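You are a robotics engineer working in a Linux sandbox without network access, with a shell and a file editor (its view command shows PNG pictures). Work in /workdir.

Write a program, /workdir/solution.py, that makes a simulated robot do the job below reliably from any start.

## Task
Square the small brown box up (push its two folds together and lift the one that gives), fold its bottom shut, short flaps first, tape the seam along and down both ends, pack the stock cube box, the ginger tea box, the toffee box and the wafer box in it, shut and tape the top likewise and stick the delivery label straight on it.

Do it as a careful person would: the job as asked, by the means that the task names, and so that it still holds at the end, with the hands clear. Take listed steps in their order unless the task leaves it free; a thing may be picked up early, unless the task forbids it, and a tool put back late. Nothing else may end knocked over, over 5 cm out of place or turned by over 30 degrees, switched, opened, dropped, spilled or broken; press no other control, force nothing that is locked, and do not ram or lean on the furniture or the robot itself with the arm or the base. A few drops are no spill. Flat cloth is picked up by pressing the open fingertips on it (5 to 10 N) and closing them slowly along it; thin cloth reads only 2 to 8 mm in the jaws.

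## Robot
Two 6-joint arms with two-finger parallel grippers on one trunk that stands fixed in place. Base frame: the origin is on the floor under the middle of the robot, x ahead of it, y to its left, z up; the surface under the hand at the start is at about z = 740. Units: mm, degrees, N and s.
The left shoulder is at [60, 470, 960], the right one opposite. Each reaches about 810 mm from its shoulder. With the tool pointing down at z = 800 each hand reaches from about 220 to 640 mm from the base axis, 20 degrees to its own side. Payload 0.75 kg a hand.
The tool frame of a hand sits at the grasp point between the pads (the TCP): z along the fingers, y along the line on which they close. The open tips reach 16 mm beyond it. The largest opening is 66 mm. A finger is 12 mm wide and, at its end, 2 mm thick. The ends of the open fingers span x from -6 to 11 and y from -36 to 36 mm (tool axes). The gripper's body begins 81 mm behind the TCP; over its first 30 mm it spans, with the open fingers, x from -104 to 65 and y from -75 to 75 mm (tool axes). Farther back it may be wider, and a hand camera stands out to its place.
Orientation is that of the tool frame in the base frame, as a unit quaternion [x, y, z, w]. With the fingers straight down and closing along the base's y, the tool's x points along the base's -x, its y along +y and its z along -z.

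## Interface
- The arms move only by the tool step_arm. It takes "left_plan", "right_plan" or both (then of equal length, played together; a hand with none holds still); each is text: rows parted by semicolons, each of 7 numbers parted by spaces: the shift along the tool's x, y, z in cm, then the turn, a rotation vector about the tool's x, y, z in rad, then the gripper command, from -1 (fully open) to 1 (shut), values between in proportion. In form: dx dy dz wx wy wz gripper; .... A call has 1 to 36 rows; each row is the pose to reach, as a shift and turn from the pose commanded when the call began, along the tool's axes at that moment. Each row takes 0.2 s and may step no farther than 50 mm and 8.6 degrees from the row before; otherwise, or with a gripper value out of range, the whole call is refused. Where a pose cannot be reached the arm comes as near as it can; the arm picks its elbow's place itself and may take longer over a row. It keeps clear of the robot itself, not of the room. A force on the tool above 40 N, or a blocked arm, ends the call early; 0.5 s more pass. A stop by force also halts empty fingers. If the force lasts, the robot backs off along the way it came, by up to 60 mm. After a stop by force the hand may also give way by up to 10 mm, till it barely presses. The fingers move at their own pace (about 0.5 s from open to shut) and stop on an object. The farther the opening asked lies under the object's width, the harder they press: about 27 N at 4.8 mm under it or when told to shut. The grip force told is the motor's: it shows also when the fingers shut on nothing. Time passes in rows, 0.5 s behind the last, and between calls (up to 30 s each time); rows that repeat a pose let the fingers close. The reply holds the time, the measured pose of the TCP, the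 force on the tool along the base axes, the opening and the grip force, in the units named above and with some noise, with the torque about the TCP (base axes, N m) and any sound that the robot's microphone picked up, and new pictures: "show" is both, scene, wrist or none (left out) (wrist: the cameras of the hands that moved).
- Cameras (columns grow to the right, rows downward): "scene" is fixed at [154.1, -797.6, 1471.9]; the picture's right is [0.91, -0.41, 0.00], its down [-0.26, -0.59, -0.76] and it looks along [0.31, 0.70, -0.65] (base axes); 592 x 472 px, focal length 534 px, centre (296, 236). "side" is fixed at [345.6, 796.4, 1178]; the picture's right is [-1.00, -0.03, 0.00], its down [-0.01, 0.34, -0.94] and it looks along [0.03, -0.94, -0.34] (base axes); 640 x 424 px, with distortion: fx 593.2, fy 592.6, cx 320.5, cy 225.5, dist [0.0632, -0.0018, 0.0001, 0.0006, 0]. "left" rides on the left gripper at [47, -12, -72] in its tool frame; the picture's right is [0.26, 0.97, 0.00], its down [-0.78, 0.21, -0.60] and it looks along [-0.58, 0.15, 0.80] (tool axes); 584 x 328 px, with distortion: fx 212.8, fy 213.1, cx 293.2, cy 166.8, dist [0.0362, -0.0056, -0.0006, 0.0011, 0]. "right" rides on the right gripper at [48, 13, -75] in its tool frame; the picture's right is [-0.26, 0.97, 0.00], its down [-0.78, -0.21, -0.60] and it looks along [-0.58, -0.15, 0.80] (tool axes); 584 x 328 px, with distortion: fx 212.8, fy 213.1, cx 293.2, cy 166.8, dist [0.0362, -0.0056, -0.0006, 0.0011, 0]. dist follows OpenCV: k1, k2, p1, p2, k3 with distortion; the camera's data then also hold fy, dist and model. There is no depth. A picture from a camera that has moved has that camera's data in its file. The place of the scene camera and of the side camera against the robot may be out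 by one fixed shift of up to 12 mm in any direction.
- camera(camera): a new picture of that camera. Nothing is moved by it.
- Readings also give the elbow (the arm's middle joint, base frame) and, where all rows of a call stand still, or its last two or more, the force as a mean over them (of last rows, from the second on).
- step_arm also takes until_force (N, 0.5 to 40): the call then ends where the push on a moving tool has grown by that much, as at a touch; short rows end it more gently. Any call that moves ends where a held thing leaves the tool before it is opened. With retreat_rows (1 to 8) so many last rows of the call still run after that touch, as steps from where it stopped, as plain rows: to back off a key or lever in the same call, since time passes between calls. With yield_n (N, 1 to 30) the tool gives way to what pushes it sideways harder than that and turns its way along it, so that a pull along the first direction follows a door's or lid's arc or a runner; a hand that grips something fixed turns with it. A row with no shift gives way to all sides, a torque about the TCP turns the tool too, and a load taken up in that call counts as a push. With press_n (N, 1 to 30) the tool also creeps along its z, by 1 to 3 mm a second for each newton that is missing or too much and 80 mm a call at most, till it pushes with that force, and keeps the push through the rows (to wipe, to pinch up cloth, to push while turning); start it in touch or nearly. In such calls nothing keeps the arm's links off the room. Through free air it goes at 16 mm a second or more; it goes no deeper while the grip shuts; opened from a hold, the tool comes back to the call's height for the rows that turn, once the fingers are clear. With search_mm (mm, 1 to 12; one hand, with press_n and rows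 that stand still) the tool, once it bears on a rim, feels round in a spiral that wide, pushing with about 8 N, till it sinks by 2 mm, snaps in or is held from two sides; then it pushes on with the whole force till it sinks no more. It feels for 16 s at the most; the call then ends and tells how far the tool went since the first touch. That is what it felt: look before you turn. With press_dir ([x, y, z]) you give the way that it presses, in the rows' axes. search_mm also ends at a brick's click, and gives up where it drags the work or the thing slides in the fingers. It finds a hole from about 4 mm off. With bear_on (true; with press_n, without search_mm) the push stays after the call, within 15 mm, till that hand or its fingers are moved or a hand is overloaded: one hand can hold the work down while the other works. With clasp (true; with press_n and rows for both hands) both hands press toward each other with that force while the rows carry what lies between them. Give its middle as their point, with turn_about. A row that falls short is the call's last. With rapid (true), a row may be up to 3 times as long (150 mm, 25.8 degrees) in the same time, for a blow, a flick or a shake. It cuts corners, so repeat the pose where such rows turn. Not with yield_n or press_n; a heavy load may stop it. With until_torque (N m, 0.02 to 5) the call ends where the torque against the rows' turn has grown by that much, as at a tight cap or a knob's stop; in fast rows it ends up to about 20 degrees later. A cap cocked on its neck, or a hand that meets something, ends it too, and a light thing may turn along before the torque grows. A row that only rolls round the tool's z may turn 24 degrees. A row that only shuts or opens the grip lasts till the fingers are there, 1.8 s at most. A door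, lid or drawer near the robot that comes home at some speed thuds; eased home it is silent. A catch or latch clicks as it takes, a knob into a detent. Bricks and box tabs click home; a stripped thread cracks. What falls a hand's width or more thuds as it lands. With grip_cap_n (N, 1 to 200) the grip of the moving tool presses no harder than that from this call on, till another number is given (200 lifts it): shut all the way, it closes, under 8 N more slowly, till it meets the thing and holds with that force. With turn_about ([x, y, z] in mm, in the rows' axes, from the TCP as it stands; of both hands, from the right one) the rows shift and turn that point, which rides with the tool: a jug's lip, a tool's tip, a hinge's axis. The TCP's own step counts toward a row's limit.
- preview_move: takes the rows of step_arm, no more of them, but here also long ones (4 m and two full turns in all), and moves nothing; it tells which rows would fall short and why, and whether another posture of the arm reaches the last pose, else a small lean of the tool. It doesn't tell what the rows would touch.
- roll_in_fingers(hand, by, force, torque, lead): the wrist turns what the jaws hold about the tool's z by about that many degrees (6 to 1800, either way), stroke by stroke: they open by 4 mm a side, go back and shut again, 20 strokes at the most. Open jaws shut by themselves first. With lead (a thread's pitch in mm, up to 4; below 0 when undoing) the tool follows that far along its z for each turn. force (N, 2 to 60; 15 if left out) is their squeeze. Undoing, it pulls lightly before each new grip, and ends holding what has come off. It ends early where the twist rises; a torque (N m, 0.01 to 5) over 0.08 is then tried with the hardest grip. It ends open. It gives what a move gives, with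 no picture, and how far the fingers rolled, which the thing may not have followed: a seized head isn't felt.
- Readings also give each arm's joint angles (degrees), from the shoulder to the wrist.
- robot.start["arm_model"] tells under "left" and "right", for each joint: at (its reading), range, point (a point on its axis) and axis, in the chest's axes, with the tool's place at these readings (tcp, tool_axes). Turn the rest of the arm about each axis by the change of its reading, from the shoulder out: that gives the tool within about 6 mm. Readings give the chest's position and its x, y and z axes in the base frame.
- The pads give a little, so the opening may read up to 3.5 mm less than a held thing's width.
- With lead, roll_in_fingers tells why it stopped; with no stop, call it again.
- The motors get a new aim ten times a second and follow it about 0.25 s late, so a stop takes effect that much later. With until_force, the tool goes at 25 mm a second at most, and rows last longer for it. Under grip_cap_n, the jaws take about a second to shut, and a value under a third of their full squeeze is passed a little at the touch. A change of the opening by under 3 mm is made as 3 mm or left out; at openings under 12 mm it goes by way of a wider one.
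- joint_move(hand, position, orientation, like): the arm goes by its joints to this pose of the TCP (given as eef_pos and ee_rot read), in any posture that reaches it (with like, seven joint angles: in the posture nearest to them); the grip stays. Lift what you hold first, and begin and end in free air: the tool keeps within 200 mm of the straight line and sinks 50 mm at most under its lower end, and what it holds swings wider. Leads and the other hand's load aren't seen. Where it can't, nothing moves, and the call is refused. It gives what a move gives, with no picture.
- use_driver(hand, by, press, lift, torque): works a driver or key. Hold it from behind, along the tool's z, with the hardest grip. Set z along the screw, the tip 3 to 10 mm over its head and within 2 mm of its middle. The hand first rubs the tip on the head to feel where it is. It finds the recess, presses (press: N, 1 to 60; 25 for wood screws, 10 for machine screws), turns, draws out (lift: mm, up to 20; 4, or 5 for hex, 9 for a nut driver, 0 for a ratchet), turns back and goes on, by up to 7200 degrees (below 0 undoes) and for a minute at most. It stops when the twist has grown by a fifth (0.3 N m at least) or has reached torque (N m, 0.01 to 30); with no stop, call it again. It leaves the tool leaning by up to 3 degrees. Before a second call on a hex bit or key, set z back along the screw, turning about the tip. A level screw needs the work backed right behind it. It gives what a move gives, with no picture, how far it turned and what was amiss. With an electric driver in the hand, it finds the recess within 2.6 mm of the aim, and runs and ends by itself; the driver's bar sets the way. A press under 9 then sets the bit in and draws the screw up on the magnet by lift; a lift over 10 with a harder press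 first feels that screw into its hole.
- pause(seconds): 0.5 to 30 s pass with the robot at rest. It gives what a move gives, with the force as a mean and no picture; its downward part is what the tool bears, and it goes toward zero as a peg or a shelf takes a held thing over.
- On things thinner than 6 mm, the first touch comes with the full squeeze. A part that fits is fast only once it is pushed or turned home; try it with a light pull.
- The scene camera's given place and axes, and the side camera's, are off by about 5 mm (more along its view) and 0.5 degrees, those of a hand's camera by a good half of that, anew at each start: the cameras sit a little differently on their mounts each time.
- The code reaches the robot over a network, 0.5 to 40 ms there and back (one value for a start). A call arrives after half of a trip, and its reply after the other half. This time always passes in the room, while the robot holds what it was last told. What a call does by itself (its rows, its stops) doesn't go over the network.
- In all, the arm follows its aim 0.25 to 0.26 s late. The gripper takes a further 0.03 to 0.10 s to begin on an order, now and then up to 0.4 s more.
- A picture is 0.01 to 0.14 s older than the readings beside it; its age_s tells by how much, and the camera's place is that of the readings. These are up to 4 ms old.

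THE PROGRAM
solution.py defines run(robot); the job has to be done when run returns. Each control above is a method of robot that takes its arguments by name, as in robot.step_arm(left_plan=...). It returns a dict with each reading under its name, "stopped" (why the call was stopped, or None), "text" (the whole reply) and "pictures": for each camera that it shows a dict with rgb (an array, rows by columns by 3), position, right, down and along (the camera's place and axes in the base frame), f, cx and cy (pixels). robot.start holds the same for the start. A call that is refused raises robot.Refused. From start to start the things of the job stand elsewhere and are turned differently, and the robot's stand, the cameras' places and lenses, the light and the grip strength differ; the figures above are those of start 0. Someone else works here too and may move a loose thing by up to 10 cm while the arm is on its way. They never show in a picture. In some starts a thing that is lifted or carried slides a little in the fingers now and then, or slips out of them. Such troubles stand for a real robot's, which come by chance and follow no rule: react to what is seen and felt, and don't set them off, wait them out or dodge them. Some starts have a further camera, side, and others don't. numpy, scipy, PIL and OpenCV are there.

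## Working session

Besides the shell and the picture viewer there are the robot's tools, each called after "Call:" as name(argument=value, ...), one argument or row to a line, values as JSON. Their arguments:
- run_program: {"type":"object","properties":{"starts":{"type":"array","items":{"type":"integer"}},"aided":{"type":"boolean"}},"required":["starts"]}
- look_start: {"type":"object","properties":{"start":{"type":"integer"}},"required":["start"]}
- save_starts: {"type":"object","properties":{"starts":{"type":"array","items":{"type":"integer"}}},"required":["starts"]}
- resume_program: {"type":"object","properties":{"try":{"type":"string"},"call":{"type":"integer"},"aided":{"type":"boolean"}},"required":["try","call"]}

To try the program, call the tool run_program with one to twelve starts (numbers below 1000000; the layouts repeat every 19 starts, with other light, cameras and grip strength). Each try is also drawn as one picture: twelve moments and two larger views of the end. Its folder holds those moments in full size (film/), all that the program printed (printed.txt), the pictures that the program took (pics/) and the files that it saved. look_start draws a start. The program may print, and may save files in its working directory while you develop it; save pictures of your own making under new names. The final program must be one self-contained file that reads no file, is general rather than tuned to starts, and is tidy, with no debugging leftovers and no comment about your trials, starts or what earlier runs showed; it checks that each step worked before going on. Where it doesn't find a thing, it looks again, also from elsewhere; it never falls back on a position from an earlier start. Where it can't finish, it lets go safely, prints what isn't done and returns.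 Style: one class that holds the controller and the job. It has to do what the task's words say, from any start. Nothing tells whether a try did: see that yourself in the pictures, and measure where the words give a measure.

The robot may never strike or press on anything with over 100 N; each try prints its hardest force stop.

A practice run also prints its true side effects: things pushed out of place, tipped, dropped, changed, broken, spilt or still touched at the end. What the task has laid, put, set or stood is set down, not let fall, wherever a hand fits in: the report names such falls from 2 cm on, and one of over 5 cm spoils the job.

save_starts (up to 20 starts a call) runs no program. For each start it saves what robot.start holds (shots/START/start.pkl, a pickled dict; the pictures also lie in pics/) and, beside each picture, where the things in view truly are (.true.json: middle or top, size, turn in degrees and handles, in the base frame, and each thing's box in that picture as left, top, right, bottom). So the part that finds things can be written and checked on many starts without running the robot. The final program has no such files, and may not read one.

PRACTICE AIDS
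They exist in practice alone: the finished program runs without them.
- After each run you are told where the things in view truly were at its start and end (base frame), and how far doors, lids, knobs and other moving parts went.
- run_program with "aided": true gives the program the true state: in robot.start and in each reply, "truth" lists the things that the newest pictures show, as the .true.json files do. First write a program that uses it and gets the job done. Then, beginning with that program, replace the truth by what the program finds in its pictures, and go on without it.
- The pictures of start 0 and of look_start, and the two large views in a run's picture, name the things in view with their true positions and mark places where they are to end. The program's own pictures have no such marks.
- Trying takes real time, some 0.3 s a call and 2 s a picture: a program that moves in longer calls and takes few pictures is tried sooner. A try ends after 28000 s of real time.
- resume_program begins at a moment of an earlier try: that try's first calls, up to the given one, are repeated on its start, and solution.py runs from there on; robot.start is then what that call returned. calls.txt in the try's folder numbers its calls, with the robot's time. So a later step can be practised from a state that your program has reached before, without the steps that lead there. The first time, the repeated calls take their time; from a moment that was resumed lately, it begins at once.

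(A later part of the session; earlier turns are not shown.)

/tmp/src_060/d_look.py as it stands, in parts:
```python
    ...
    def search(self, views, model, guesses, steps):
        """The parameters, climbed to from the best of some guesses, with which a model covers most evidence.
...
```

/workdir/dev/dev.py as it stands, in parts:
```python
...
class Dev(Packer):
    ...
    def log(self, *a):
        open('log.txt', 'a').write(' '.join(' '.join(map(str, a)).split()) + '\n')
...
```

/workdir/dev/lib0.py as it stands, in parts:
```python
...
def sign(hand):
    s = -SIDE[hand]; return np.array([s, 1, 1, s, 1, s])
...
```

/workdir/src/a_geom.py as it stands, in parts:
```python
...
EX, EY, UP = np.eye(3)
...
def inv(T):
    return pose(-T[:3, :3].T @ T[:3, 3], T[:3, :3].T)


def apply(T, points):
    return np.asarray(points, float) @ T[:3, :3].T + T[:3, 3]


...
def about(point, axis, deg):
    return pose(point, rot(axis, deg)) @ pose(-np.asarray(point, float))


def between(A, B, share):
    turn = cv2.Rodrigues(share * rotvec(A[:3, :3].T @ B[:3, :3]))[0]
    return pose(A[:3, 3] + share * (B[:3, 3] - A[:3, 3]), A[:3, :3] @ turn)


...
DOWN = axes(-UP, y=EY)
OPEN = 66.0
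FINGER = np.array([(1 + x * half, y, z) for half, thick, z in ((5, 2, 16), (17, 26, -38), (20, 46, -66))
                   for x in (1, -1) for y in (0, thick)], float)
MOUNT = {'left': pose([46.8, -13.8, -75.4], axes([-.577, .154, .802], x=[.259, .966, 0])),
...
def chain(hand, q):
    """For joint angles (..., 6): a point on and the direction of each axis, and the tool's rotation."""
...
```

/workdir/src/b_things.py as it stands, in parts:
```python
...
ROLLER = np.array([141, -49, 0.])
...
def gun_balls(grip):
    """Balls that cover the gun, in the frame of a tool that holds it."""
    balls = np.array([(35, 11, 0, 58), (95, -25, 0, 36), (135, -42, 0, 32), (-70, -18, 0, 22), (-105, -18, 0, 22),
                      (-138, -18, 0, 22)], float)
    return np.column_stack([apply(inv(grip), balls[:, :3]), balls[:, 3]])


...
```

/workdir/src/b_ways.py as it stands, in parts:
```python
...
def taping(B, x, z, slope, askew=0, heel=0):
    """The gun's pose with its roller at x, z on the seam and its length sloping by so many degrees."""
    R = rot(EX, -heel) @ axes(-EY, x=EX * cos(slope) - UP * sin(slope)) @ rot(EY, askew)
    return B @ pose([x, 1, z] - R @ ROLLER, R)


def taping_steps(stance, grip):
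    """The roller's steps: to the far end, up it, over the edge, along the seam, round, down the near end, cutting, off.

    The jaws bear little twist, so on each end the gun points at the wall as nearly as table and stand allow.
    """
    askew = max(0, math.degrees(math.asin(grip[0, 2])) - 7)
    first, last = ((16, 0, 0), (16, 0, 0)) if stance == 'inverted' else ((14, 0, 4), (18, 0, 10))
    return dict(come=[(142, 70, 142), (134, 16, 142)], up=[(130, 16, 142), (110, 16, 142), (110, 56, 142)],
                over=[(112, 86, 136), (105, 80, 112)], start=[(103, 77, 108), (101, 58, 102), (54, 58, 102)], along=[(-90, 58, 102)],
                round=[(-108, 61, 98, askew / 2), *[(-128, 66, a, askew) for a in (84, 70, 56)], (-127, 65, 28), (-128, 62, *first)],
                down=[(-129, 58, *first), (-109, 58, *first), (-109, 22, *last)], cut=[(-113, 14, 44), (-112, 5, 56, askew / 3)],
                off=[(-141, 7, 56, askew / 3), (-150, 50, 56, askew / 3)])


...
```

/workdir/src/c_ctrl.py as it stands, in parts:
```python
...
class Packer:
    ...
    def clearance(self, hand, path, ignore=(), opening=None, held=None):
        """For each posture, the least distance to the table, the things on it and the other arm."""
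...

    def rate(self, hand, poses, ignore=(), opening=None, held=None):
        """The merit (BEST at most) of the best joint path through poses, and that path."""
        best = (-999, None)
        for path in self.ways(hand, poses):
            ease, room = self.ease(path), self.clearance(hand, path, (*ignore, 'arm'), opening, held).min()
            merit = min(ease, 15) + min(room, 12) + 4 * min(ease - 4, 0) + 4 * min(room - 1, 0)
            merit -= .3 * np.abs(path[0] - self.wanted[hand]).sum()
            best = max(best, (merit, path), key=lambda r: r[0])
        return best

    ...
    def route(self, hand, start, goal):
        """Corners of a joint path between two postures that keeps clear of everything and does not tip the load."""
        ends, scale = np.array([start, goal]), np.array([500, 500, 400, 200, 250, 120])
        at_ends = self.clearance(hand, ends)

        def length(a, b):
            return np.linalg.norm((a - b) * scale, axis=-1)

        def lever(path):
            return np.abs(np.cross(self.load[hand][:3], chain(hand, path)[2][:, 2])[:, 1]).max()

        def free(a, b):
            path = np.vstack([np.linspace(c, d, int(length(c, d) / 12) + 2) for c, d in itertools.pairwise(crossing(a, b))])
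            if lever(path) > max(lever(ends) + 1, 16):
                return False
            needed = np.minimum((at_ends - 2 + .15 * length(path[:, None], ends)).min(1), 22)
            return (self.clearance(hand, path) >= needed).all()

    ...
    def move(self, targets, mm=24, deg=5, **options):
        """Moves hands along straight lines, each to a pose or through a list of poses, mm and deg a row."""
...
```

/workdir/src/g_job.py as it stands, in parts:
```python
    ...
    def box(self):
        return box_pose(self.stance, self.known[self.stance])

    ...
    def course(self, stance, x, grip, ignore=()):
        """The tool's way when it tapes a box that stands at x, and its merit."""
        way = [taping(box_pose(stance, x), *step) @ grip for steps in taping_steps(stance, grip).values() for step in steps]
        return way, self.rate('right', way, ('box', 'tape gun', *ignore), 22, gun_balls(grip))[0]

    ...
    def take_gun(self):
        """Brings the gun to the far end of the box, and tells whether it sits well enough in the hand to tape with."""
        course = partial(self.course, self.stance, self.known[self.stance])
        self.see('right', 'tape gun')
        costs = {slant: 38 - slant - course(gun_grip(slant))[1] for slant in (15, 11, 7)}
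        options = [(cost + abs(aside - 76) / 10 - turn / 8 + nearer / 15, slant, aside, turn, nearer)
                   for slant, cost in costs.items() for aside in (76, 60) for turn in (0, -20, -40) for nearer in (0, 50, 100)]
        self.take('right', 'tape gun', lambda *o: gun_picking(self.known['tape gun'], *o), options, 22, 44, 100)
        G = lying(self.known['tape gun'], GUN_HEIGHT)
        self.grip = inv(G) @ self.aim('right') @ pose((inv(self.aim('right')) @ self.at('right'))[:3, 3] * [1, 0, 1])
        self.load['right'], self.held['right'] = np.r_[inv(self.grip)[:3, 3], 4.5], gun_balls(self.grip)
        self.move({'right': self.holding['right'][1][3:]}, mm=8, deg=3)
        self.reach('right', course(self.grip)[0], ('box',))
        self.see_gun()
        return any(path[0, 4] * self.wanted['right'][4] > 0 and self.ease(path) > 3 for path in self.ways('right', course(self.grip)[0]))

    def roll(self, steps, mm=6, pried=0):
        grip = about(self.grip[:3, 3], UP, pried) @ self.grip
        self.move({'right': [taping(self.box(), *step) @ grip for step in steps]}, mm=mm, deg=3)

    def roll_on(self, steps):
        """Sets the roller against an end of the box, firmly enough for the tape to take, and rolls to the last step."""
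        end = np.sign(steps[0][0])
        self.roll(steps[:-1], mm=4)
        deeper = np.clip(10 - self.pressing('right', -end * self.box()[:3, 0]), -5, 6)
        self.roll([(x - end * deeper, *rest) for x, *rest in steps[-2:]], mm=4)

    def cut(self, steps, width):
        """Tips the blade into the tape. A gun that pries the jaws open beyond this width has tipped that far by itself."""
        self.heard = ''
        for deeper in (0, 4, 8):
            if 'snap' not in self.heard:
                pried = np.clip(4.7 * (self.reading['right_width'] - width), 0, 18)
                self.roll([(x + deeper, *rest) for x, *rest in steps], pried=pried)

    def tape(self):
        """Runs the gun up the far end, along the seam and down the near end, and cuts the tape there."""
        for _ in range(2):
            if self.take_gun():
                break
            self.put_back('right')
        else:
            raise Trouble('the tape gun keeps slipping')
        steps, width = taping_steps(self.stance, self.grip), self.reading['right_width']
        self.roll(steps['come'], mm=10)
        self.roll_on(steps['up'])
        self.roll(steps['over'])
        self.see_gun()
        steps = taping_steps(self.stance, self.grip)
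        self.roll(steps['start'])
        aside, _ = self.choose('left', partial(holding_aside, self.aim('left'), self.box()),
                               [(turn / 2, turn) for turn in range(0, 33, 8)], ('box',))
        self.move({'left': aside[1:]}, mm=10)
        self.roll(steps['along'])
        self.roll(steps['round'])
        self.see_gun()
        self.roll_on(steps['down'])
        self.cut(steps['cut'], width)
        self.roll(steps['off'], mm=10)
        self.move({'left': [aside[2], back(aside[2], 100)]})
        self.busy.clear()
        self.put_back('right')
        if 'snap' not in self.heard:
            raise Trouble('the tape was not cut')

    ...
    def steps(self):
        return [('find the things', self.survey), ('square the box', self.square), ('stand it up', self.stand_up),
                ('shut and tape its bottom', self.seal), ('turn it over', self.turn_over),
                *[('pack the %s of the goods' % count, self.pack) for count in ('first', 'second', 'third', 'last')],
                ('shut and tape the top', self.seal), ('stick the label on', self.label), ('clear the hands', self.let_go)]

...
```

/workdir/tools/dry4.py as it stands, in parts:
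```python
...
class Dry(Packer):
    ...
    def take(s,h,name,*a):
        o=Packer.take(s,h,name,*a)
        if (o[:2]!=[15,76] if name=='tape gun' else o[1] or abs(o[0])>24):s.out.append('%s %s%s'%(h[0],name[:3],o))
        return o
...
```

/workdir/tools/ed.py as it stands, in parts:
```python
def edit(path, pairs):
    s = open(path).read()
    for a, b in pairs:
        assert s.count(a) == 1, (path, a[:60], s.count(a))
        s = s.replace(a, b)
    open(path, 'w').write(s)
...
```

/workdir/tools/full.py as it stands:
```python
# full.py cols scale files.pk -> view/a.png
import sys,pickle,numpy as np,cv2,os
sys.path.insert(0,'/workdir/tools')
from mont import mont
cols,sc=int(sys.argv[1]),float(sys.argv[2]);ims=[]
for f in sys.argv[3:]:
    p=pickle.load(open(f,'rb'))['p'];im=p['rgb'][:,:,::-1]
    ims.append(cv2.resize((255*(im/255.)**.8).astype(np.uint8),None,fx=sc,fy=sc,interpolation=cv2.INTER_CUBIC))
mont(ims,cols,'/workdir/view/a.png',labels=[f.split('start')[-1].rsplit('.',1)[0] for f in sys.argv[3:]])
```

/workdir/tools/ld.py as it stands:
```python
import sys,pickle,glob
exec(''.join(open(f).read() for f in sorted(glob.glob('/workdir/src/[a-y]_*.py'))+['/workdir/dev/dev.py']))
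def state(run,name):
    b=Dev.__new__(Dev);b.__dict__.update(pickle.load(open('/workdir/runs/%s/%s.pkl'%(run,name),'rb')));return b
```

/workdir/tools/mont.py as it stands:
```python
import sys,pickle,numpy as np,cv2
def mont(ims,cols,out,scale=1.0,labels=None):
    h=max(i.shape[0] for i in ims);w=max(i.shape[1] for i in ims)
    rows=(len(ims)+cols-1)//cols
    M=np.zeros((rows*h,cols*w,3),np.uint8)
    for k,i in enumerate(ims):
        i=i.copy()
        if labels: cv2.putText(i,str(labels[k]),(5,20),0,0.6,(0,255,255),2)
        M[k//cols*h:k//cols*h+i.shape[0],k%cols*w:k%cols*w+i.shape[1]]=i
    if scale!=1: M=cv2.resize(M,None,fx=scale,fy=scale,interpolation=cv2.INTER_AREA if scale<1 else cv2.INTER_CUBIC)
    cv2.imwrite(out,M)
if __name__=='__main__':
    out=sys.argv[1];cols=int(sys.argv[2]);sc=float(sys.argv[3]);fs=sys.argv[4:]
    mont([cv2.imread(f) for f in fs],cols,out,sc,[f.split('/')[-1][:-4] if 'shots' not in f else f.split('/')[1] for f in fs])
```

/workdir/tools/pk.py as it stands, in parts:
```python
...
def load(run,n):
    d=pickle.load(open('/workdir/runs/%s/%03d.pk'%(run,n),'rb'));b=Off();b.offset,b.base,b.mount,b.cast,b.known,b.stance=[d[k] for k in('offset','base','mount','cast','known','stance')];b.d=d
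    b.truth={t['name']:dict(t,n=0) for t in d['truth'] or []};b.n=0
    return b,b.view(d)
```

```bash
cd /workdir && cat > /tmp/e.py <<'E'
exec(open('tools/ed.py').read())
between('src/a_geom.py','def lag(hand, q, way, load):','    sag = torque *','''def burden(hand, q, load):
    """The torques (N m) on the joints from the arm's weight and from a load (its place in the tool frame, and N)."""
    points, directions, R = chain(hand, q)
    elbow, wrist, tcp = (points[..., j, :] for j in (2, 4, 5))
    weights = (2, elbow, 10), (3, wrist, 5), (6, tcp + R @ [-17, 0, -100], 8.4), (6, tcp + R @ load[:3], load[3])
    return sum(weight / 1000 * (np.arange(6) < joints) * np.sum(directions * np.cross(UP, at[..., None, :] - points), -1)
               for joints, at, weight in weights)


def lag(hand, q, way, load):
    """How far the soft joints rest from their aim: sag under weight, and friction against their last way."""
    torque = burden(hand, q, load)
''')
E
cat tools/ed.py; cat tools/dry4.py | head -60
```

```text
def edit(path, pairs):
    s = open(path).read()
    for a, b in pairs:
        assert s.count(a) == 1, (path, a[:60], s.count(a))
        s = s.replace(a, b)
    open(path, 'w').write(s)
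def between(path, first, last, new):
    s = open(path).read(); i = s.index(first); j = s.index(last, i) if last else len(s)
    open(path, 'w').write(s[:i] + new + s[j:])
# dry4.py starts...: the whole job, kinematic only
import sys,os
os.environ['OMP_NUM_THREADS']=os.environ['OPENBLAS_NUM_THREADS']='1'
exec(open('/workdir/tools/ld.py').read())
LAY=pickle.load(open('/workdir/tools/layouts.pkl','rb'))
class Dry(Packer):
    def __init__(s,st):
        class R:
            class Refused(Exception):pass
            start=pickle.load(open('/workdir/shots/%d/start.pkl'%st,'rb'))
        Packer.__init__(s,R);s.st=st;s.out=[];s.n=0;s.pics=0
    def call(s,control,**a):
        r=dict(s.reading);r['text']='clock';r['stopped']=None;n=0;s.n+=1;s.heard+='rip snap'
        for h in SIDE:
            r[h+'_joint angles']=np.insert(np.degrees(s.wanted[h]),2,0)
            if h+'_plan' in a:
                f=sys._getframe(4);r[h+'_width']=s.opening[h] or (f.f_locals['width'] if f.f_code.co_name=='take' else r[h+'_width'] if h in s.holding else 2.4)
                A=np.array([[0]*7]+[[float(v) for v in x.split()] for x in a[h+'_plan'].split(';')]);n=len(A)
                Rr=Rotation.from_rotvec(A[:,3:6]);d=np.linalg.norm(np.diff(A[:,:3],axis=0),axis=1).max()*10;t=np.degrees((Rr[:-1].inv()*Rr[1:]).magnitude()).max()
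                if d>50 or t>8.6: s.out.append('STEP %s %.0f %.1f %s'%(h,d,t,f.f_code.co_name))
        r['clock']+=.2*n+.3;s.reading=r;return r
    def play(s,paths,**o):
        for h,p in paths.items():
            if len(paths)==1:
                g=s.arm_gap(h,np.array(p)).min()
                if g<float(os.environ.get('G',-9)):s.out.append('ARMS %s %.0f'%(s.caller(),g))
            ig=('box','table','arm',sys._getframe(2).f_locals.get('name'),sys._getframe(3).f_locals.get('name'));c=s.clearance(h,np.array(p),ig,max(s.opening[h],s.reading[h+'_width']*(h in s.holding))).min()
            if c<0 and not s.caller().startswith('peel'):s.out.append('HIT %s %s %.0f'%(s.caller(),min((n for n in s.solids if n not in ig),key=lambda n:s.clearance(h,np.array(p),[m for m in s.solids if m!=n]+['table','arm']).min())[:6],c))
        Packer.play(s,paths,**o)
    def caller(s):
        f=sys._getframe(2)
        while f.f_code.co_name in('move','together','both','reach','travel','jaws','settle'):f=f.f_back
        return '%s:%d'%(f.f_code.co_name,f.f_lineno)
    def survey(s):
        for n,x in LAY[s.st].items(): s.note(n,x)
        s.table={9:(250,490),0:(245,435),16:(300,335),18:(245,400),2:(215,395),6:(222,390),13:(210,340),15:(210,400)}.get(s.st,(210,440))
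    def picture(s,h):
        s.pics+=1;return dict(hand=h,joints=s.joints(h))
    def spot(s,v,name,*a,**k):return [s.known[name]]
    def fit(s,views,name,guesses):return s.known[name],True
    def taped(s,end):
        try:Packer.taped(s,end)
        except KeyError:return sys._getframe(1).f_code.co_name!='turn_over'
    def sliding(s,*a):
        if len(a)==3 and sys._getframe(2).f_code.co_name!='fold_in':s.out.append('slide-'+sys._getframe(2).f_code.co_name)
        return Packer.sliding(s,*a)
    def log(s,*a):pass
    def unmoved(s,*a):s.pics+=1;return True
    def see_gun(s):s.pics+=1
    def reach(s,hand,poses,ignore=(),*a):
        m,p=s.rate(hand,poses,ignore,*a)
        if m<float(os.environ.get('M',5)):s.out.append('%s %s m%.0f'%(s.caller(),hand[0],m)+('(e%.0f c%.0f)'%(s.ease(p),s.clearance(hand,p,(*ignore,'arm'),*a).min()) if p is not None else ''))
        Packer.reach(s,hand,poses,ignore,*a)
    def shift_goods(s,name,*a):
        Packer.shift_goods(s,name,*a);sys._getframe(1).f_code.co_name=='make_room' and s.out.append('%s->%s'%(name[:3],fmt(s.known[name][:2])))
    def take(s,h,name,*a):
        o=Packer.take(s,h,name,*a)
        if (o[:2]!=[15,76] if name=='tape gun' else o[1] or abs(o[0])>24):s.out.append('%s %s%s'%(h[0],name[:3],o))
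        return o
    def choose_places(s):
```

```bash
cd /workdir && cat >> /tmp/e.py <<'E'
edit('src/a_geom.py',[("OPEN = 66.0\n","OPEN = 66.0\nSTRENGTH = 12.7     # N m: with more weight on it, a shoulder cannot lift the arm\n")])
edit('src/c_ctrl.py',[
('''    def rate(self, hand, poses, ignore=(), opening=None, held=None):''','''    def rate(self, hand, poses, ignore=(), opening=None, held=None, load=None):'''),
('''            ease, room = self.ease(path), self.clearance(hand, path, (*ignore, 'arm'), opening, held).min()
''','''            spare = STRENGTH - burden(hand, path, self.load[hand] if load is None else load)[:, 1].max()
            ease, room = min(self.ease(path), 10 * spare), self.clearance(hand, path, (*ignore, 'arm'), opening, held).min()
'''),
('''that keeps clear of everything and does not tip the load."""''','''that keeps clear of everything and spares load and shoulder."""'''),
('''        def free(a, b):
''','''        def strain(path):
            return burden(hand, path, self.load[hand])[:, 1].max()

        def free(a, b):
'''),
('''            if lever(path) > max(lever(ends) + 1, 16):''','''            if lever(path) > max(lever(ends) + 1, 16) or strain(path) > max(strain(ends) + .05, STRENGTH - 1):'''),
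])
edit('src/g_job.py',[
("22, gun_balls(grip))[0]","22, *gun_load(grip))[0]"),
("self.load['right'], self.held['right'] = np.r_[inv(self.grip)[:3, 3], 4.5], gun_balls(self.grip)","self.held['right'], self.load['right'] = gun_load(self.grip)"),
])
between('src/g_job.py','    def roll(self, steps','    def tape(self)','''    def roll(self, steps, mm=6, pried=0):
        grip = about(self.grip[:3, 3], UP, pried) @ self.grip
        self.move({'right': [taping(self.box(), *step) @ grip for step in steps]}, mm=mm, deg=3)

    def pried(self, width):
        """The degrees by which the gun has given way, from how far it pries the jaws open beyond this width."""
        return np.clip(4.7 * (self.reading['right_width'] - width), 0, 18)

    def roll_on(self, steps, width):
        """Feels for an end of the box with the roller, and rolls to the last step firmly enough for the tape to take."""
        end = np.sign(steps[0][0])
        self.roll(steps[:-1], mm=4)
        pried = -end * self.pried(width)
        gun = self.at('right') @ inv(self.grip) @ about(self.grip[:3, 3], UP, -pried)
        wall, _, z = apply(inv(self.box()) @ gun, ROLLER)
        self.roll([(wall - 9 * end, z + 5, *steps[-2][2:]), (wall - 9 * end, *steps[-1][1:])], 4, pried)

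    def cut(self, steps, width):
        self.heard = ''
        for deeper in (0, 4, 8):
            if 'snap' not in self.heard:
                self.roll([(x + deeper, *rest) for x, *rest in steps], pried=self.pried(width))

''')
edit('src/g_job.py',[("self.roll_on(steps['up'])","self.roll_on(steps['up'], width)"),("self.roll_on(steps['down'])","self.roll_on(steps['down'], width)")])
edit('src/b_ways.py',[("(110, 16, 142), (110, 56, 142)","(113, 16, 142), (113, 56, 142)"),("(-109, 58, *first), (-109, 22, *last)","(-111, 58, *first), (-111, 22, *last)"),
("(101, 58, 102), (54, 58, 102)], along=[(-90, 58, 102)]","(101, 56, 102), (54, 56, 102)], along=[(-90, 56, 102)]"),("come=[(142, 70, 142), (134, 16, 142)]","come=[(138, 70, 142), (134, 16, 142)]")])
E
python3 /tmp/e.py; grep -n -A6 "def gun_balls" src/*.py; grep -n "gun_balls" src/*.py tools/dry4.py; sed -n 60,90p tools/dry4.py
```

```text
src/b_things.py:55:def gun_balls(grip):
src/b_things.py-56-    """Balls that cover the gun, in the frame of a tool that holds it."""
src/b_things.py-57-    balls = np.array([(35, 11, 0, 58), (95, -25, 0, 36), (135, -42, 0, 32), (-70, -18, 0, 22), (-105, -18, 0, 22),
src/b_things.py-58-                      (-138, -18, 0, 22)], float)
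src/b_things.py-59-    return np.column_stack([apply(inv(grip), balls[:, :3]), balls[:, 3]])
src/b_things.py-60-
src/b_things.py-61-
src/b_things.py:55:def gun_balls(grip):
    def choose_places(s):
        p=Packer.choose_places(s)
        if np.abs(s.bench-BENCH).max():s.out.append('bench '+fmt(s.bench))
        if np.abs(s.filling-FILLING).max():s.out.append('fill '+fmt(s.filling))
    def choose_drag(s):
        a,p=Packer.choose_drag(s)
        if p.any():s.after=dragged(s.known['flat'],a,p);s.out.append('drag %d %s->%s'%(a,fmt(p[:2]),fmt(s.after)))
        return a,p
    def see(s,h,name,*a,**k):
        if name=='flat' and hasattr(s,'after'):s.note('flat',s.after)
        return Packer.see(s,h,name,*a,**k)
    def pressing(s,*a):return 10
    def travel(s,h,g):
        t=s.reading['clock'];c=time.process_time();Packer.travel(s,h,g)
        if s.load[h][:3].any() and os.environ.get('T'):s.out.append('gun %.0fs cpu%.1f'%(s.reading['clock']-t,time.process_time()-c))
if os.path.exists('/workdir/tools/dry_more.py'):exec(open('/workdir/tools/dry_more.py').read())
def one(st):
    b=Dry(st);t0=time.process_time()
    for k,(what,step) in enumerate(b.steps()):
        try: step()
        except Trouble as e:
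            b.out.append('ERR %s: %s %s'%(what,e,['%s:%d'%(f.name,f.lineno) for f in traceback.extract_tb(sys.exc_info()[2])][1:4]));break
    if list(b.packed.values())!=list(GOODS):b.out.append('order '+''.join(n[0] for n in b.packed.values()))
    return '%d t%d n%d p%d cpu%d | '%(st,b.reading['clock'],b.n,b.pics,time.process_time()-t0)+'; '.join(dict.fromkeys(b.out))
if __name__=='__main__':
    import multiprocessing as mp
    with mp.Pool(os.cpu_count()) as P:
        for r in P.imap(one,[int(a) for a in sys.argv[1:]] or range(19)):print(r,flush=True)
```

```bash
cd /workdir && cat > /tmp/e.py <<'E'
exec(open('tools/ed.py').read())
edit('src/b_things.py',[("def gun_balls(grip):\n    \"\"\"Balls that cover the gun, in the frame of a tool that holds it.","def gun_load(grip):\n    \"\"\"Balls that cover the gun, and where its weight acts, in the frame of a tool that holds it."),
("balls[:, 3]])\n","balls[:, 3]]), np.r_[inv(grip)[:3, 3], 4.5]\n")])
E
python3 /tmp/e.py; nproc; time python3 tools/dry4.py | cut -c1-330
```

```text
2
0 t1108 n355 p73 cpu26 | bench [355 -135 -30]; drag 130 [-28 28]->[466 -245 -54]; tof->[463 40]
1 t1038 n323 p68 cpu22 | bench [345 -135 -30]
2 t1092 n342 p71 cpu26 | bench [355 -135 -30]; drag -130 [-49 49]->[345 -231 -95]; sto->[265 80]; r waf[24, 28, -1]
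3 t1058 n332 p70 cpu26 | bench [355 -135 -30]; fill [355 -220 0]; l sto[12, -9, -1]
4 t1065 n336 p70 cpu29 | bench [345 -135 -30]; fill [370 -205 0]
5 t1055 n327 p69 cpu26 | bench [355 -135 -30]; fill [355 -220 0]; slide-turn_over
6 t1167 n377 p76 cpu32 | bench [365 -115 -30]; drag 130 [100 0]->[374 -252 -92]; sto->[445 160]; tof->[490 280]; take_gun:1659 r m-7(e20 c36); slide-turn_over; HIT slide:1516 feeder -1
7 t1031 n321 p68 cpu22 | bench [355 -135 -30]
8 t1104 n357 p74 cpu25 | bench [355 -135 -30]; l tof[0, 9, 1]; tof->[400 120]; sto->[265 40]; turn_over:1497 l m4(e4 c3); slide-peel; slide:1512 l m-2(e0 c41); slide:1512 r m-22(e9 c-5); HIT slide:1512 should -5
9 t1038 n331 p70 cpu25 | bench [355 -115 -34]; sto->[333 80]; fold:1568 r m2(e2 c144)
10 t1037 n321 p68 cpu25 | bench [345 -135 -30]; fill [370 -220 0]
11 t1086 n340 p71 cpu38 | bench [345 -135 -30]; fill [400 -190 6]; drag -130 [-40 0]->[359 -170 -97]; gin->[490 320]; r tap[11, 76, 0, 0]
12 t1030 n321 p68 cpu22 | bench [345 -135 -30]; fill [370 -220 0]; sto->[265 80]
13 t1099 n343 p71 cpu27 | bench [345 -135 -30]; drag -130 [-71 71]->[373 -242 -84]; tof->[445 0]; sto->[400 80]
14 t1067 n338 p70 cpu34 | bench [355 -135 -30]; fill [355 -205 0]; l tof[24, 9, -1]
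15 t1082 n354 p73 cpu27 | bench [345 -135 -30]; fill [370 -220 0]; drag -130 [40 0]->[306 -267 -86]; sto->[265 80]; tof->[490 120]
16 t369 n109 p22 cpu25 | bench [385 -135 -34]; fill [400 -235 6]; waf->[383 200]; take_gun:1659 r m-2(e20 c61); slide-turn_over; slide:1512 l m-999; ERR turn it over: the left hand cannot get at its work ['turn_over:1495', 'slide:1512', 'together:1338']; order 
17 t1063 n348 p73 cpu27 | bench [355 -135 -30]; drag -130 [-71 71]->[401 -155 -99]; tof->[400 120]; sto->[490 280]
18 t1027 n322 p68 cpu21 | bench [355 -135 -30]; sto->[283 80]
real	4m23.352s
user	8m33.186s
sys	0m0.964s
```

```bash
cd /workdir && ./lg 063_start21 48 100 'travel.*\| *$|  fit' | cut -c1-200; echo ==== ; ./lg 063_start25 48 72 'travel.*\| *$|  fit' | cut -c1-200
```

```text
fit 49 see/fit:1127 [399.6 -21.7 19.9 0. ] hits [44] of [60] doubt 0.5
SAW stock cube box [400 -22 20 0] error [2 1 0]
51 lift_goods/take:1230 L [374 -23 807] e[-1 0 -1] F[-2 2 2]
52 take/settle:1231 L [376 -22 806] e[1 0 -2] F[0 1 2]
fit 53 take/unmoved:1232 [398.9 -22. 20.1 0. ] hits [72] of [86] doubt 0.3
54 lift_goods/take:1233 L [387 -26 766] e[1 0 -1] F[-4 6 0]
55 take/jaws:1234 L [389 -28 765] e[4 -2 -2] F[-1 0 3] w48.3 g5 stock [400 -27 755] y-158 t1
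56 shift_goods/lift_goods:1279 L [364 -16 865] e[-2 4 -9] F[0 0 -3] w48.3 stock [375 -15 855] y-158 t1
57 reach/travel:950 L [294 36 871] e[1 0 -2] F[4 -6 -1] w48.3 stock [282 35 860] y-5 t12
58 reach/travel:950 L [282 45 873] e[0 1 -2] F[4 -6 -2] w48.3 stock [269 39 863] y17 t8
59 shift_goods/put:1247 L [282 43 805] e[0 0 -2] F[1 -2 1] w48.3 stock [271 38 796] y17 t8
60 put/settle:1248 L [281 45 802] e[-1 1 -6] F[1 -2 0] w48.3 stock [269 40 792] y17 t8
61 shift_goods/put:1249 L [282 44 761] e[-1 1 -4] F[2 -3 4] w46.7 stock [270 40 755] y16 t0
62 put/jaws:1251 L [281 46 760] e[-1 2 -5] F[-1 0 0] w65.6 g0
63 shift_goods/put:1252 L [282 47 871] e[0 3 -4] F[0 1 -2] w65.6
66 square/lay_out:1434 R [405 -152 772] e[-2 -1 0] F[0 0 2]
67 square/lay_out:1434 R [407 -151 764] e[0 0 9] F[-8 -9 20] small [388 -200 742] y-112 t0
68 square/lay_out:1434 R [357 -101 806] e[0 0 -5] F[-1 -1 -2] small [349 -152 742] y-106 t0
fit 70 see/fit:1127 [ 331. -223.7 -105.3] hits [95] of [97] doubt 0.9
SAW flat [331 -224 -105] error [2 0 0]
fit 72 see/fit:1127 [ 332. -223.5 -104.8] hits [121] of [133] doubt 0.7
SAW flat [332 -223 -105] error [3 0 1]
fit 75 square/unmoved:1441 [ 328.4 -222.8 -103.5] hits [83] of [123] doubt 0.5
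76 square:1443 L [386 -25 756] e[1 0 4] F[-6 10 9] R [292 -380 762] e[-1 0 0] F[-2 -2 13] w65.6 small [349 -152 746] y-106 t2
77 square:1444 R [298 -359 763] e[-2 -5 0] F[-6 -13 15] small [353 -141 746] y-105 t2
78 square:1445 R [304 -337 833] e[-1 -2 -3] F[0 -1 -3] small [353 -142 742] y-106 t0
79 square:1446 R [318 -286 888] e[0 0 -2] F[-3 -3 -1]
80 square:1447 L [372 -77 777] e[1 0 -2] F[-4 4 2] R [322 -269 904] e[0 -1 -1] F[-3 -2 -1] small [348 -159 742] y-105 t0
81 square:1448 R [322 -271 901] e[0 -1 -1] F[0 1 3]
TROUBLE 81 square the box Trouble('the fold has not risen') ['square:1450']
83 let_go:1784 L [374 -44 849] e[0 0 -5] F[4 -4 -2]
fit 87 see/fit:1127 [ 330.5 -230.8 -105. ] hits [124] of [161] doubt 0.3
SAW flat [331 -231 -105] error [2 0 0]
fit 89 see/fit:1127 [ 329.8 -231.6 -104.4] hits [152] of [154] doubt 0.4
SAW flat [330 -232 -104] error [2 0 1]
fit 92 square/unmoved:1441 [ 326.9 -230.4 -103.3] hits [76] of [117] doubt 0.5
93 square:1443 L [381 -33 756] e[0 1 4] F[-4 4 5] R [291 -387 763] e[-1 1 1] F[1 -1 2] small [348 -159 745] y-105 t2
94 square:1444 R [297 -368 763] e[-2 -6 0] F[-7 -17 15] small [350 -149 746] y-105 t2
95 square:1445 R [303 -343 834] e[-1 1 -2] F[0 0 -4] small [349 -151 742] y-105 t0
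96 square:1446 R [317 -295 888] e[0 0 -2] F[-3 -2 -1]
97 square:1447 L [368 -85 776] e[0 1 -3] F[-4 5 2] R [321 -276 904] e[1 0 -1] F[-2 -3 0] small [345 -170 742] y-105 t0
98 square:1448 R [320 -279 900] e[0 0 -2] F[0 0 3]
TROUBLE 98 square the box Trouble('the fold has not risen') ['square:1450']
100 let_go:1784 L [370 -50 850] e[-1 0 -3] F[3 -5 -2]
====
fit 51 see/fit:1127 [260.3 8.9 -0.3 0. ] hits [52] of [61] doubt 0.4
SAW stock cube box [260 9 0 0] error [8 -5 0]
53 lift_goods/take:1230 L [257 10 810] e[-1 1 0] F[1 -1 1]
54 take/settle:1231 L [257 10 808] e[-1 1 -2] F[0 -2 2]
fit 55 take/unmoved:1232 [259.8 9.9 -0.1 0. ] hits [75] of [84] doubt 0.2
56 lift_goods/take:1233 L [257 10 766] e[-1 1 -2] F[2 -1 1]
57 take/jaws:1234 L [257 11 764] e[-1 2 -4] F[1 0 2] w46.7 g4
58 shift_goods/lift_goods:1279 L [257 10 874] e[-1 1 -4] F[0 0 -3] w46.7 stock [251 13 866] y0 t0
59 reach/travel:950 L [458 157 873] e[-1 0 -1] F[-5 2 -2] w46.7 stock [447 163 865] y105 t1
60 shift_goods/put:1247 L [458 159 804] e[-1 2 -2] F[0 0 0] w46.7 stock [447 164 797] y106 t1
61 put/settle:1248 L [458 159 804] e[-1 1 -2] F[1 -1 0] w46.7
62 shift_goods/put:1249 L [458 159 763] e[-1 1 -1] F[1 -1 1] w46.7 stock [448 165 756] y105 t1
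63 put/jaws:1251 L [458 158 763] e[-1 1 -1] F[1 0 1] w65.5 g0
64 shift_goods/put:1252 L [459 159 871] e[1 2 -3] F[0 -1 -2] w65.5
fit 66 see/fit:1127 [364.3 -13.7 -7.6 0. ] hits [64] of [64] doubt 0.4
SAW toffee box [364 -14 -8 0] error [9 -4 0]
68 lift_goods/take:1230 L [340 -10 808] e[-1 1 -2] F[0 -1 1] w65.5
69 take/settle:1231 L [341 -10 808] e[0 1 -2] F[0 0 2] w65.5
fit 70 take/unmoved:1232 [363.9 -13.9 -7.5 0. ] hits [73] of [73] doubt 0.2
71 lift_goods/take:1233 L [350 -11 769] e[1 1 0] F[-2 4 2] w65.5
72 take/jaws:1234 L [351 -12 768] e[2 0 -1] F[-2 2 0] w48.3 g5
```

```bash
cd /workdir && python3 tools/full.py 2 1 runs/063_start21/072.pk runs/063_start21/075.pk runs/063_start21/082.pk runs/063_start21/092.pk; for r in 063_start7 063_start27 063_start30 063_start35 063_start13 063_start17; do grep -E "square/move|SAW flat|square/unmoved" runs/$r/log.txt | head -7 | grep -v "1446\|1447\|1448" | sed -E 's/ t=[0-9]+//; s/square\/move//; s/ \|//g; s/hits.*//' | tail -4 | cut -c1-170; done
```

```text
fit 55 square/unmoved:1441 [ 331.8 -226.8 -78.3] 
56 :1443 L [301 -20 756] e[-1 1 3] F[-5 9 9] w0.0 R [364 -381 763] e[-1 -2 1] F[-4 -1 12] w66.0 small [319 -153 746] y-80 t2
57 :1444 R [363 -359 764] e[3 -6 1] F[-1 -8 7] w66.0 small [320 -138 746] y-80 t2
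58 :1445 R [359 -342 835] e[2 -8 -2] F[1 -8 -1] w66.0 lw 29 small [320 -140 746] y-80 t2
fit 86 square/unmoved:1441 [ 431.5 -221.4 -72.2] 
87 :1443 L [379 -22 755] e[2 2 3] F[-4 9 7] w0.0 R [483 -373 763] e[-1 1 0] F[1 0 2] w65.9 small [414 -150 745] y-74 t2
88 :1444 R [478 -354 763] e[1 -6 -0] F[6 -5 -2] w65.9 small [411 -137 745] y-74 t2
89 :1445 R [476 -347 835] e[5 -18 -1] F[2 -10 -1] w65.9 small [411 -136 764] y-74 t10
SAW flat [342 -145 -98] error [4 -3 0]
fit 80 square/unmoved:1441 [ 333.6 -146.5 -97.1] 
81 :1443 L [366 59 755] e[-1 0 4] F[-6 12 13] w0.0 R [321 -307 763] e[0 -2 0] F[1 1 2] w65.7
82 :1444 R [324 -282 762] e[-1 -5 -1] F[-4 -9 6] w65.7 small [351 -54 745] y-98 t2 stock [230 93 755] y4 t0
fit 68 square/unmoved:1441 [ 389.3 -251.1 -79.9] 
69 :1443 L [363 -45 754] e[-1 -0 2] F[-4 5 4] w0.0 R [416 -408 765] e[-1 -1 2] F[-3 -2 11] w65.9 small [385 -172 746] y-81 t2
70 :1444 R [415 -388 765] e[2 -8 2] F[-2 -7 8] w66.0 small [385 -159 746] y-81 t2
71 :1445 R [413 -372 834] e[3 -10 -2] F[2 -9 -0] w66.0 lw 28
fit 103 square/unmoved:1441 [ 346.6 -242.1 -95.6] 
104 :1443 L [376 -39 757] e[-1 -2 4] F[-4 4 2] w0.0 R [332 -399 764] e[-1 -1 1] F[-2 -2 15] w65.7 small [360 -168 746] y-97 t2
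105 :1444 R [338 -379 764] e[1 -8 1] F[-6 -15 13] w65.4 small [366 -156 746] y-98 t2
106 :1445 R [339 -360 833] e[-0 -8 -3] F[-1 -10 -2] w66.0 lw 29 small [367 -155 744] y-98 t1
SAW flat [383 -146 -108] error [1 -5 -0]
fit 111 square/unmoved:1441 [ 377.4 -147.9 -106.7] 
112 :1443 L [443 52 755] e[0 2 3] F[-5 8 8] w0.0 R [336 -303 763] e[0 -3 0] F[0 -0 2] w65.9
113 :1444 R [342 -281 762] e[-2 -7 -1] F[-7 -11 9] w65.9 small [410 -58 742] y-108 t0
```

View /workdir/view/a.png

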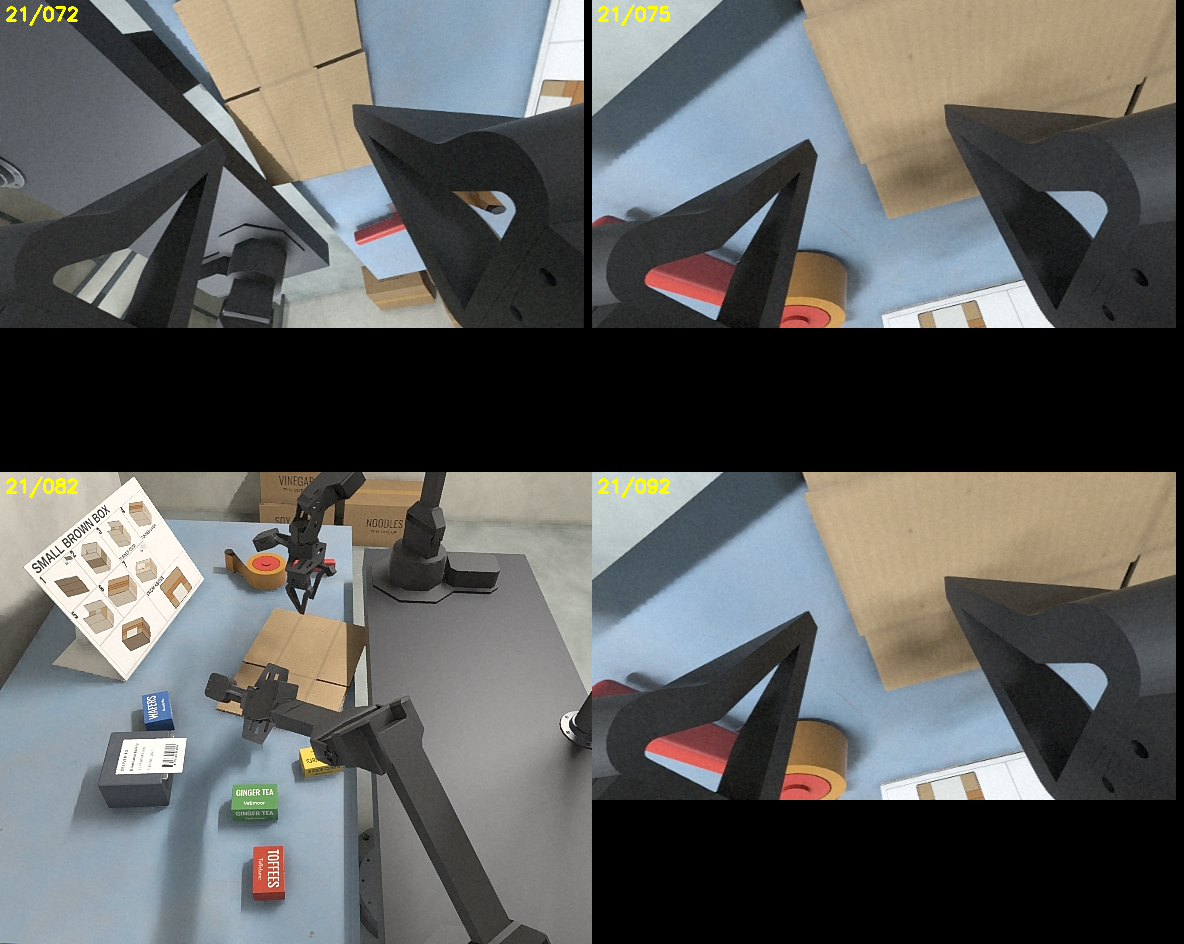

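```bash
cd /workdir && cat > /tmp/s.py <<'E'
import re,glob
for f in sorted(glob.glob('runs/0[56]*/log.txt'))+sorted(glob.glob('runs/04[5-9]*/log.txt')):
    L=[l for l in open(f) if re.match(r'\d+ square/move',l) or re.match(r'\d+ square/both',l)]
    for i,l in enumerate(L):
        if ' L [' in l and re.search(r'R \[\S+ \S+ 7[56]\d\]',l):
            s=f[5:-8]+' '+l.split()[0]
            for m in L[i:i+4]:
                r=re.search(r'R \[\S+ \S+ (\d+)\] e\[(\S+) (\S+) (\S+)\] F\[(\S+) (\S+) (\S+)\]',m)
                if r: s+=' | z%s e%s,%s F%s,%s'%(r[1],r[3],r[4],r[6],r[7])+''.join(' '+x for x in re.findall(r'lw \d+|(?<=\d )t\d+',m)[:2])
            print(s)
E
python3 /tmp/s.py; ./lg 063_start21 101 135 'travel.*\| *$' | cut -c1-170
```

```text
052_start10 52 | z765 e-1,3 F-0,8 t2 | z765 e-7,3 F-4,0 t2 | z833 e-20,-3 F-11,-1 lw 8 t6 | z892 e-9,2 F-7,3 lw 59 t2
052_start4 53 | z764 e-1,2 F-2,14 t2 | z765 e-8,2 F-11,12 t2 | z833 e-10,-3 F-12,1 lw 28 | z893 e-7,3 F-7,6 lw 61
052_start5 54 | z763 e-2,0 F0,5 t2 | z763 e-7,0 F-8,-1 t2 | z834 e-8,-2 F-9,-1 lw 29 t1 | z891 e-7,1 F-6,2 lw 60
053_start0 71 | z764 e-1,1 F-2,4 t2 | z765 e-7,2 F-1,-0 t2 | z837 e-20,1 F-6,-0 t9 | z893 e-8,3 F-1,3 lw 60 t2
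053_start1 56 | z762 e-3,-0 F0,2 t2 | z762 e-7,-1 F-4,-1 t2 | z835 e-18,-1 F-11,-0 lw 11 t6 | z891 e-7,1 F-4,1 lw 61 t2
053_start12 53 | z763 e-0,0 F-2,8 t2 | z763 e-8,-0 F-14,9 t2 | z833 e-9,-3 F-11,-1 lw 30 | z891 e-5,2 F-7,6 lw 62
053_start5 54 | z762 e-2,-0 F1,4 t2 | z763 e-7,-0 F-10,3 t2 | z834 e-9,-2 F-10,-1 lw 29 t1 | z891 e-7,1 F-6,3 lw 60 t1
054_start0 71 | z764 e-1,1 F-1,3 t2 | z764 e-6,1 F-2,-2 t2 | z836 e-19,-0 F-7,-0 t9 | z892 e-7,2 F-1,2 lw 60 t2
054_start1 56 | z762 e-3,0 F-0,4 t2 | z763 e-7,-0 F-4,-1 t2 | z834 e-18,-2 F-11,-1 lw 12 t5 | z892 e-7,2 F-6,1 lw 61 t2
054_start5 54 | z763 e-1,1 F1,4 t2 | z763 e-7,0 F-8,-0 t2 | z835 e-8,-1 F-8,-1 lw 29 t1 | z890 e-7,0 F-6,3 lw 59
059_start1 57 | z762 e-2,-0 F-0,2 t2 | z762 e-8,-1 F-4,-0 t2 t0 | z835 e-17,-1 F-9,-1 lw 14 t4 | z891 e-7,2 F-4,1 lw 61 t2
059_start7 53 | z763 e-1,0 F-1,10 t2 | z763 e-6,0 F-9,7 t2 | z835 e-8,-1 F-9,-0 lw 30 | z891 e-6,2 F-5,3 lw 61 t2
060_start27 84 | z763 e-0,1 F-0,4 t2 | z763 e-5,0 F-3,-0 t2 | z834 e-17,-2 F-11,-2 t9 | z890 e-7,1 F-4,1 lw 59 t2
060_start30 71 | z761 e-2,-1 F1,2 | z761 e-6,-1 F-6,4 t1 | z830 e-17,-6 F-14,-2 t10 | z888 e-5,-2 F-6,1 lw 59 t1
060_start35 106 | z763 e-1,0 F-3,16 t2 | z763 e-6,0 F-6,11 t2 | z829 e-1,-7 F0,-2 t0 | z883 e-2,-7 F-0,-2
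060_start7 54 | z763 e-3,0 F-1,8 t2 | z763 e-7,1 F-9,6 t2 | z835 e-8,-1 F-9,-0 lw 30 | z892 e-6,2 F-6,3 lw 61 t2
063_start13 104 | z764 e-1,1 F-2,15 t2 | z764 e-8,1 F-15,13 t2 | z833 e-8,-3 F-10,-2 lw 29 t1 | z891 e-8,1 F-8,7 lw 59
063_start17 112 | z763 e-3,0 F-0,2 | z762 e-7,-1 F-11,9 t0 | z827 e-13,-9 F-14,-2 t10 | z888 e-3,-2 F-5,1 lw 57 t1
063_start21 76 | z762 e-0,-0 F-2,13 t2 | z763 e-5,0 F-13,15 t2 | z833 e-2,-3 F-1,-3 t0 | z888 e0,-2 F-3,-1
063_start21 93 | z763 e1,1 F-1,2 t2 | z763 e-6,-0 F-17,15 t2 | z834 e1,-2 F0,-4 t0 | z888 e-0,-2 F-2,-1
063_start21 110 | z763 e1,0 F-3,12 t2 | z763 e-10,0 F3,7 t2 | z763 e0,0 F1,-1 | z763 e-4,-0 F-12,9 t2
063_start27 87 | z763 e1,0 F0,2 t2 | z763 e-6,-0 F-5,-2 t2 | z835 e-18,-1 F-10,-1 t10 | z889 e-7,-0 F-4,-0 lw 59 t1
063_start30 81 | z763 e-2,0 F1,2 | z762 e-5,-1 F-9,6 t2 t0 | z831 e-7,-5 F-8,-2 lw 29 | z889 e-5,-1 F-7,5 lw 60 t2
063_start35 69 | z765 e-1,2 F-2,11 t2 | z765 e-8,2 F-7,8 t2 | z834 e-10,-2 F-9,-0 lw 28 | z894 e-8,4 F-7,5 lw 60 t2
063_start7 56 | z763 e-2,1 F-1,12 t2 | z764 e-6,1 F-8,7 t2 | z835 e-8,-2 F-8,-1 lw 29 t2 | z891 e-6,2 F-6,4 lw 61
045_start1 55 | z764 e-2,1 F-1,5 | z765 e-16,2 F-2,1
045_start1 56 | z765 e-16,2 F-2,1
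045_start17 85 | z763 e-1,0 F0,3 t2 | z762 e-7,-0 F-10,7 t2 | z831 e-12,-5 F-11,-1 lw 29 | z892 e-8,2 F-8,7 lw 62 t2
045_start17 86 | z762 e-7,-0 F-10,7 t2 | z831 e-12,-5 F-11,-1 lw 29 | z892 e-8,2 F-8,7 lw 62 t2 | z917 e-0,11 F-6,11 lw 92 t7
045_start4 58 | z763 e-0,1 F-2,10 t2 | z763 e-8,1 F-12,9 t2 | z834 e-12,-2 F-10,-1 lw 30 | z893 e-8,3 F-6,5 lw 62 t2
045_start4 59 | z763 e-8,1 F-12,9 t2 | z834 e-12,-2 F-10,-1 lw 30 | z893 e-8,3 F-6,5 lw 62 t2 | z915 e-1,9 F-5,12 lw 89 t5
045_start9 53 | z763 e-3,1 F0,3 t2 | z763 e-12,0 F-11,5 t2 | z834 e-23,-2 F-12,-1 lw 18 t3 | z893 e-12,3 F-9,1 lw 60 t0
045_start9 54 | z763 e-12,0 F-11,5 t2 | z834 e-23,-2 F-12,-1 lw 18 t3 | z893 e-12,3 F-9,1 lw 60 t0 | z915 e-2,9 F-4,11 lw 91 t4
046_start1 58 | z764 e-3,2 F-2,6 | z765 e-5,2 F-3,-0 t0 | z835 e-18,-1 F-12,-1 lw 5 | z893 e-8,3 F-5,2 lw 60
046_start10 57 | z765 e-1,3 F-1,6 t2 | z765 e-5,2 F-2,0 t2 | z834 e-18,-2 F-10,-1 t9 | z890 e-9,0 F-6,2 lw 58 t2
046_start4 57 | z763 e-1,0 F0,5 t2 | z763 e-4,0 F-4,6 t2 | z833 e-14,-3 F-12,-2 lw 11 t6 | z889 e-5,-1 F-4,-1 lw 59 t2
fit 104 see/fit:1127 [ 327.9 -241.7 -105.1] hits [117] of [169] doubt 0.4
SAW flat [328 -242 -105] error [3 1 0]
fit 106 see/fit:1127 [ 328.1 -241. -105. ] hits [113] of [167] doubt 0.4
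SAW flat [328 -241 -105] error [3 1 0]
fit 109 square/unmoved:1441 [ 324.4 -241.2 -103.5] hits [64] of [95] doubt 0.5
110 square:1443 L [381 -43 756] e[0 0 4] F[-4 8 6] R [287 -396 763] e[-1 1 0] F[-1 -3 12] w65.6 small [344 -170 746] y-105 t2
111 square:1444 R [292 -381 763] e[-4 -10 0] F[0 3 7] w62.7 small [349 -159 746] y-106 t2
> 111 stopped in row 10 (right hand): the force on the tool passed its limit at 44 N (the readings are from after the stop)
112 square/anchor:917 R [292 -380 763] e[0 0 0] F[0 1 -1] w61.8
113 square:1444 R [294 -375 763] e[-2 -4 0] F[-5 -12 9] small [351 -157 746] y-106 t2
114 square:1445 R [300 -353 836] e[-1 -1 0] F[0 0 -4] small [351 -158 742] y-106 t0
115 square:1446 R [314 -302 892] e[0 1 2] F[-3 -2 0]
116 square:1447 L [371 -93 789] e[3 2 10] F[-5 5 2] R [319 -287 906] e[0 -1 1] F[-3 -3 -1] small [349 -162 742] y-106 t0
117 square:1448 R [319 -287 904] e[1 1 2] F[0 0 2]
118 square:1451 L [400 21 886] e[2 1 9] F[4 -5 -2]
119 square:1452 R [312 -319 927] e[2 1 0] F[1 1 -2]
120 square:1452 R [304 -336 973] e[-2 0 -2] F[0 1 -3]
fit 122 see/fit:1127 [ 228.4 -253.7 -13.7 11.9 0. 0. 0. 0. ] hits [78] of [103] doubt 1.1
SAW tube [228 -254 -14 12 0 0 0 0] error [-104 -26 2]
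MARK 2 call 122
125 stand_up:1463 R [131 -250 899] e[0 0 2] F[0 0 2]
126 stand_up/jaws:1464 R [132 -249 898] e[1 1 1] F[-2 1 0] g26
127 stand_up/jaws:1465 R [132 -250 898] e[2 0 1] F[-2 1 0] g0
TROUBLE 127 stand it up Trouble('the fingers missed the flap') ['stand_up:1466']
129 let_go:1784 R [86 -258 953] e[1 0 0] F[1 -1 -3]
135 stand_up:1463 R [128 -249 899] e[-2 0 2] F[-1 1 2]
```

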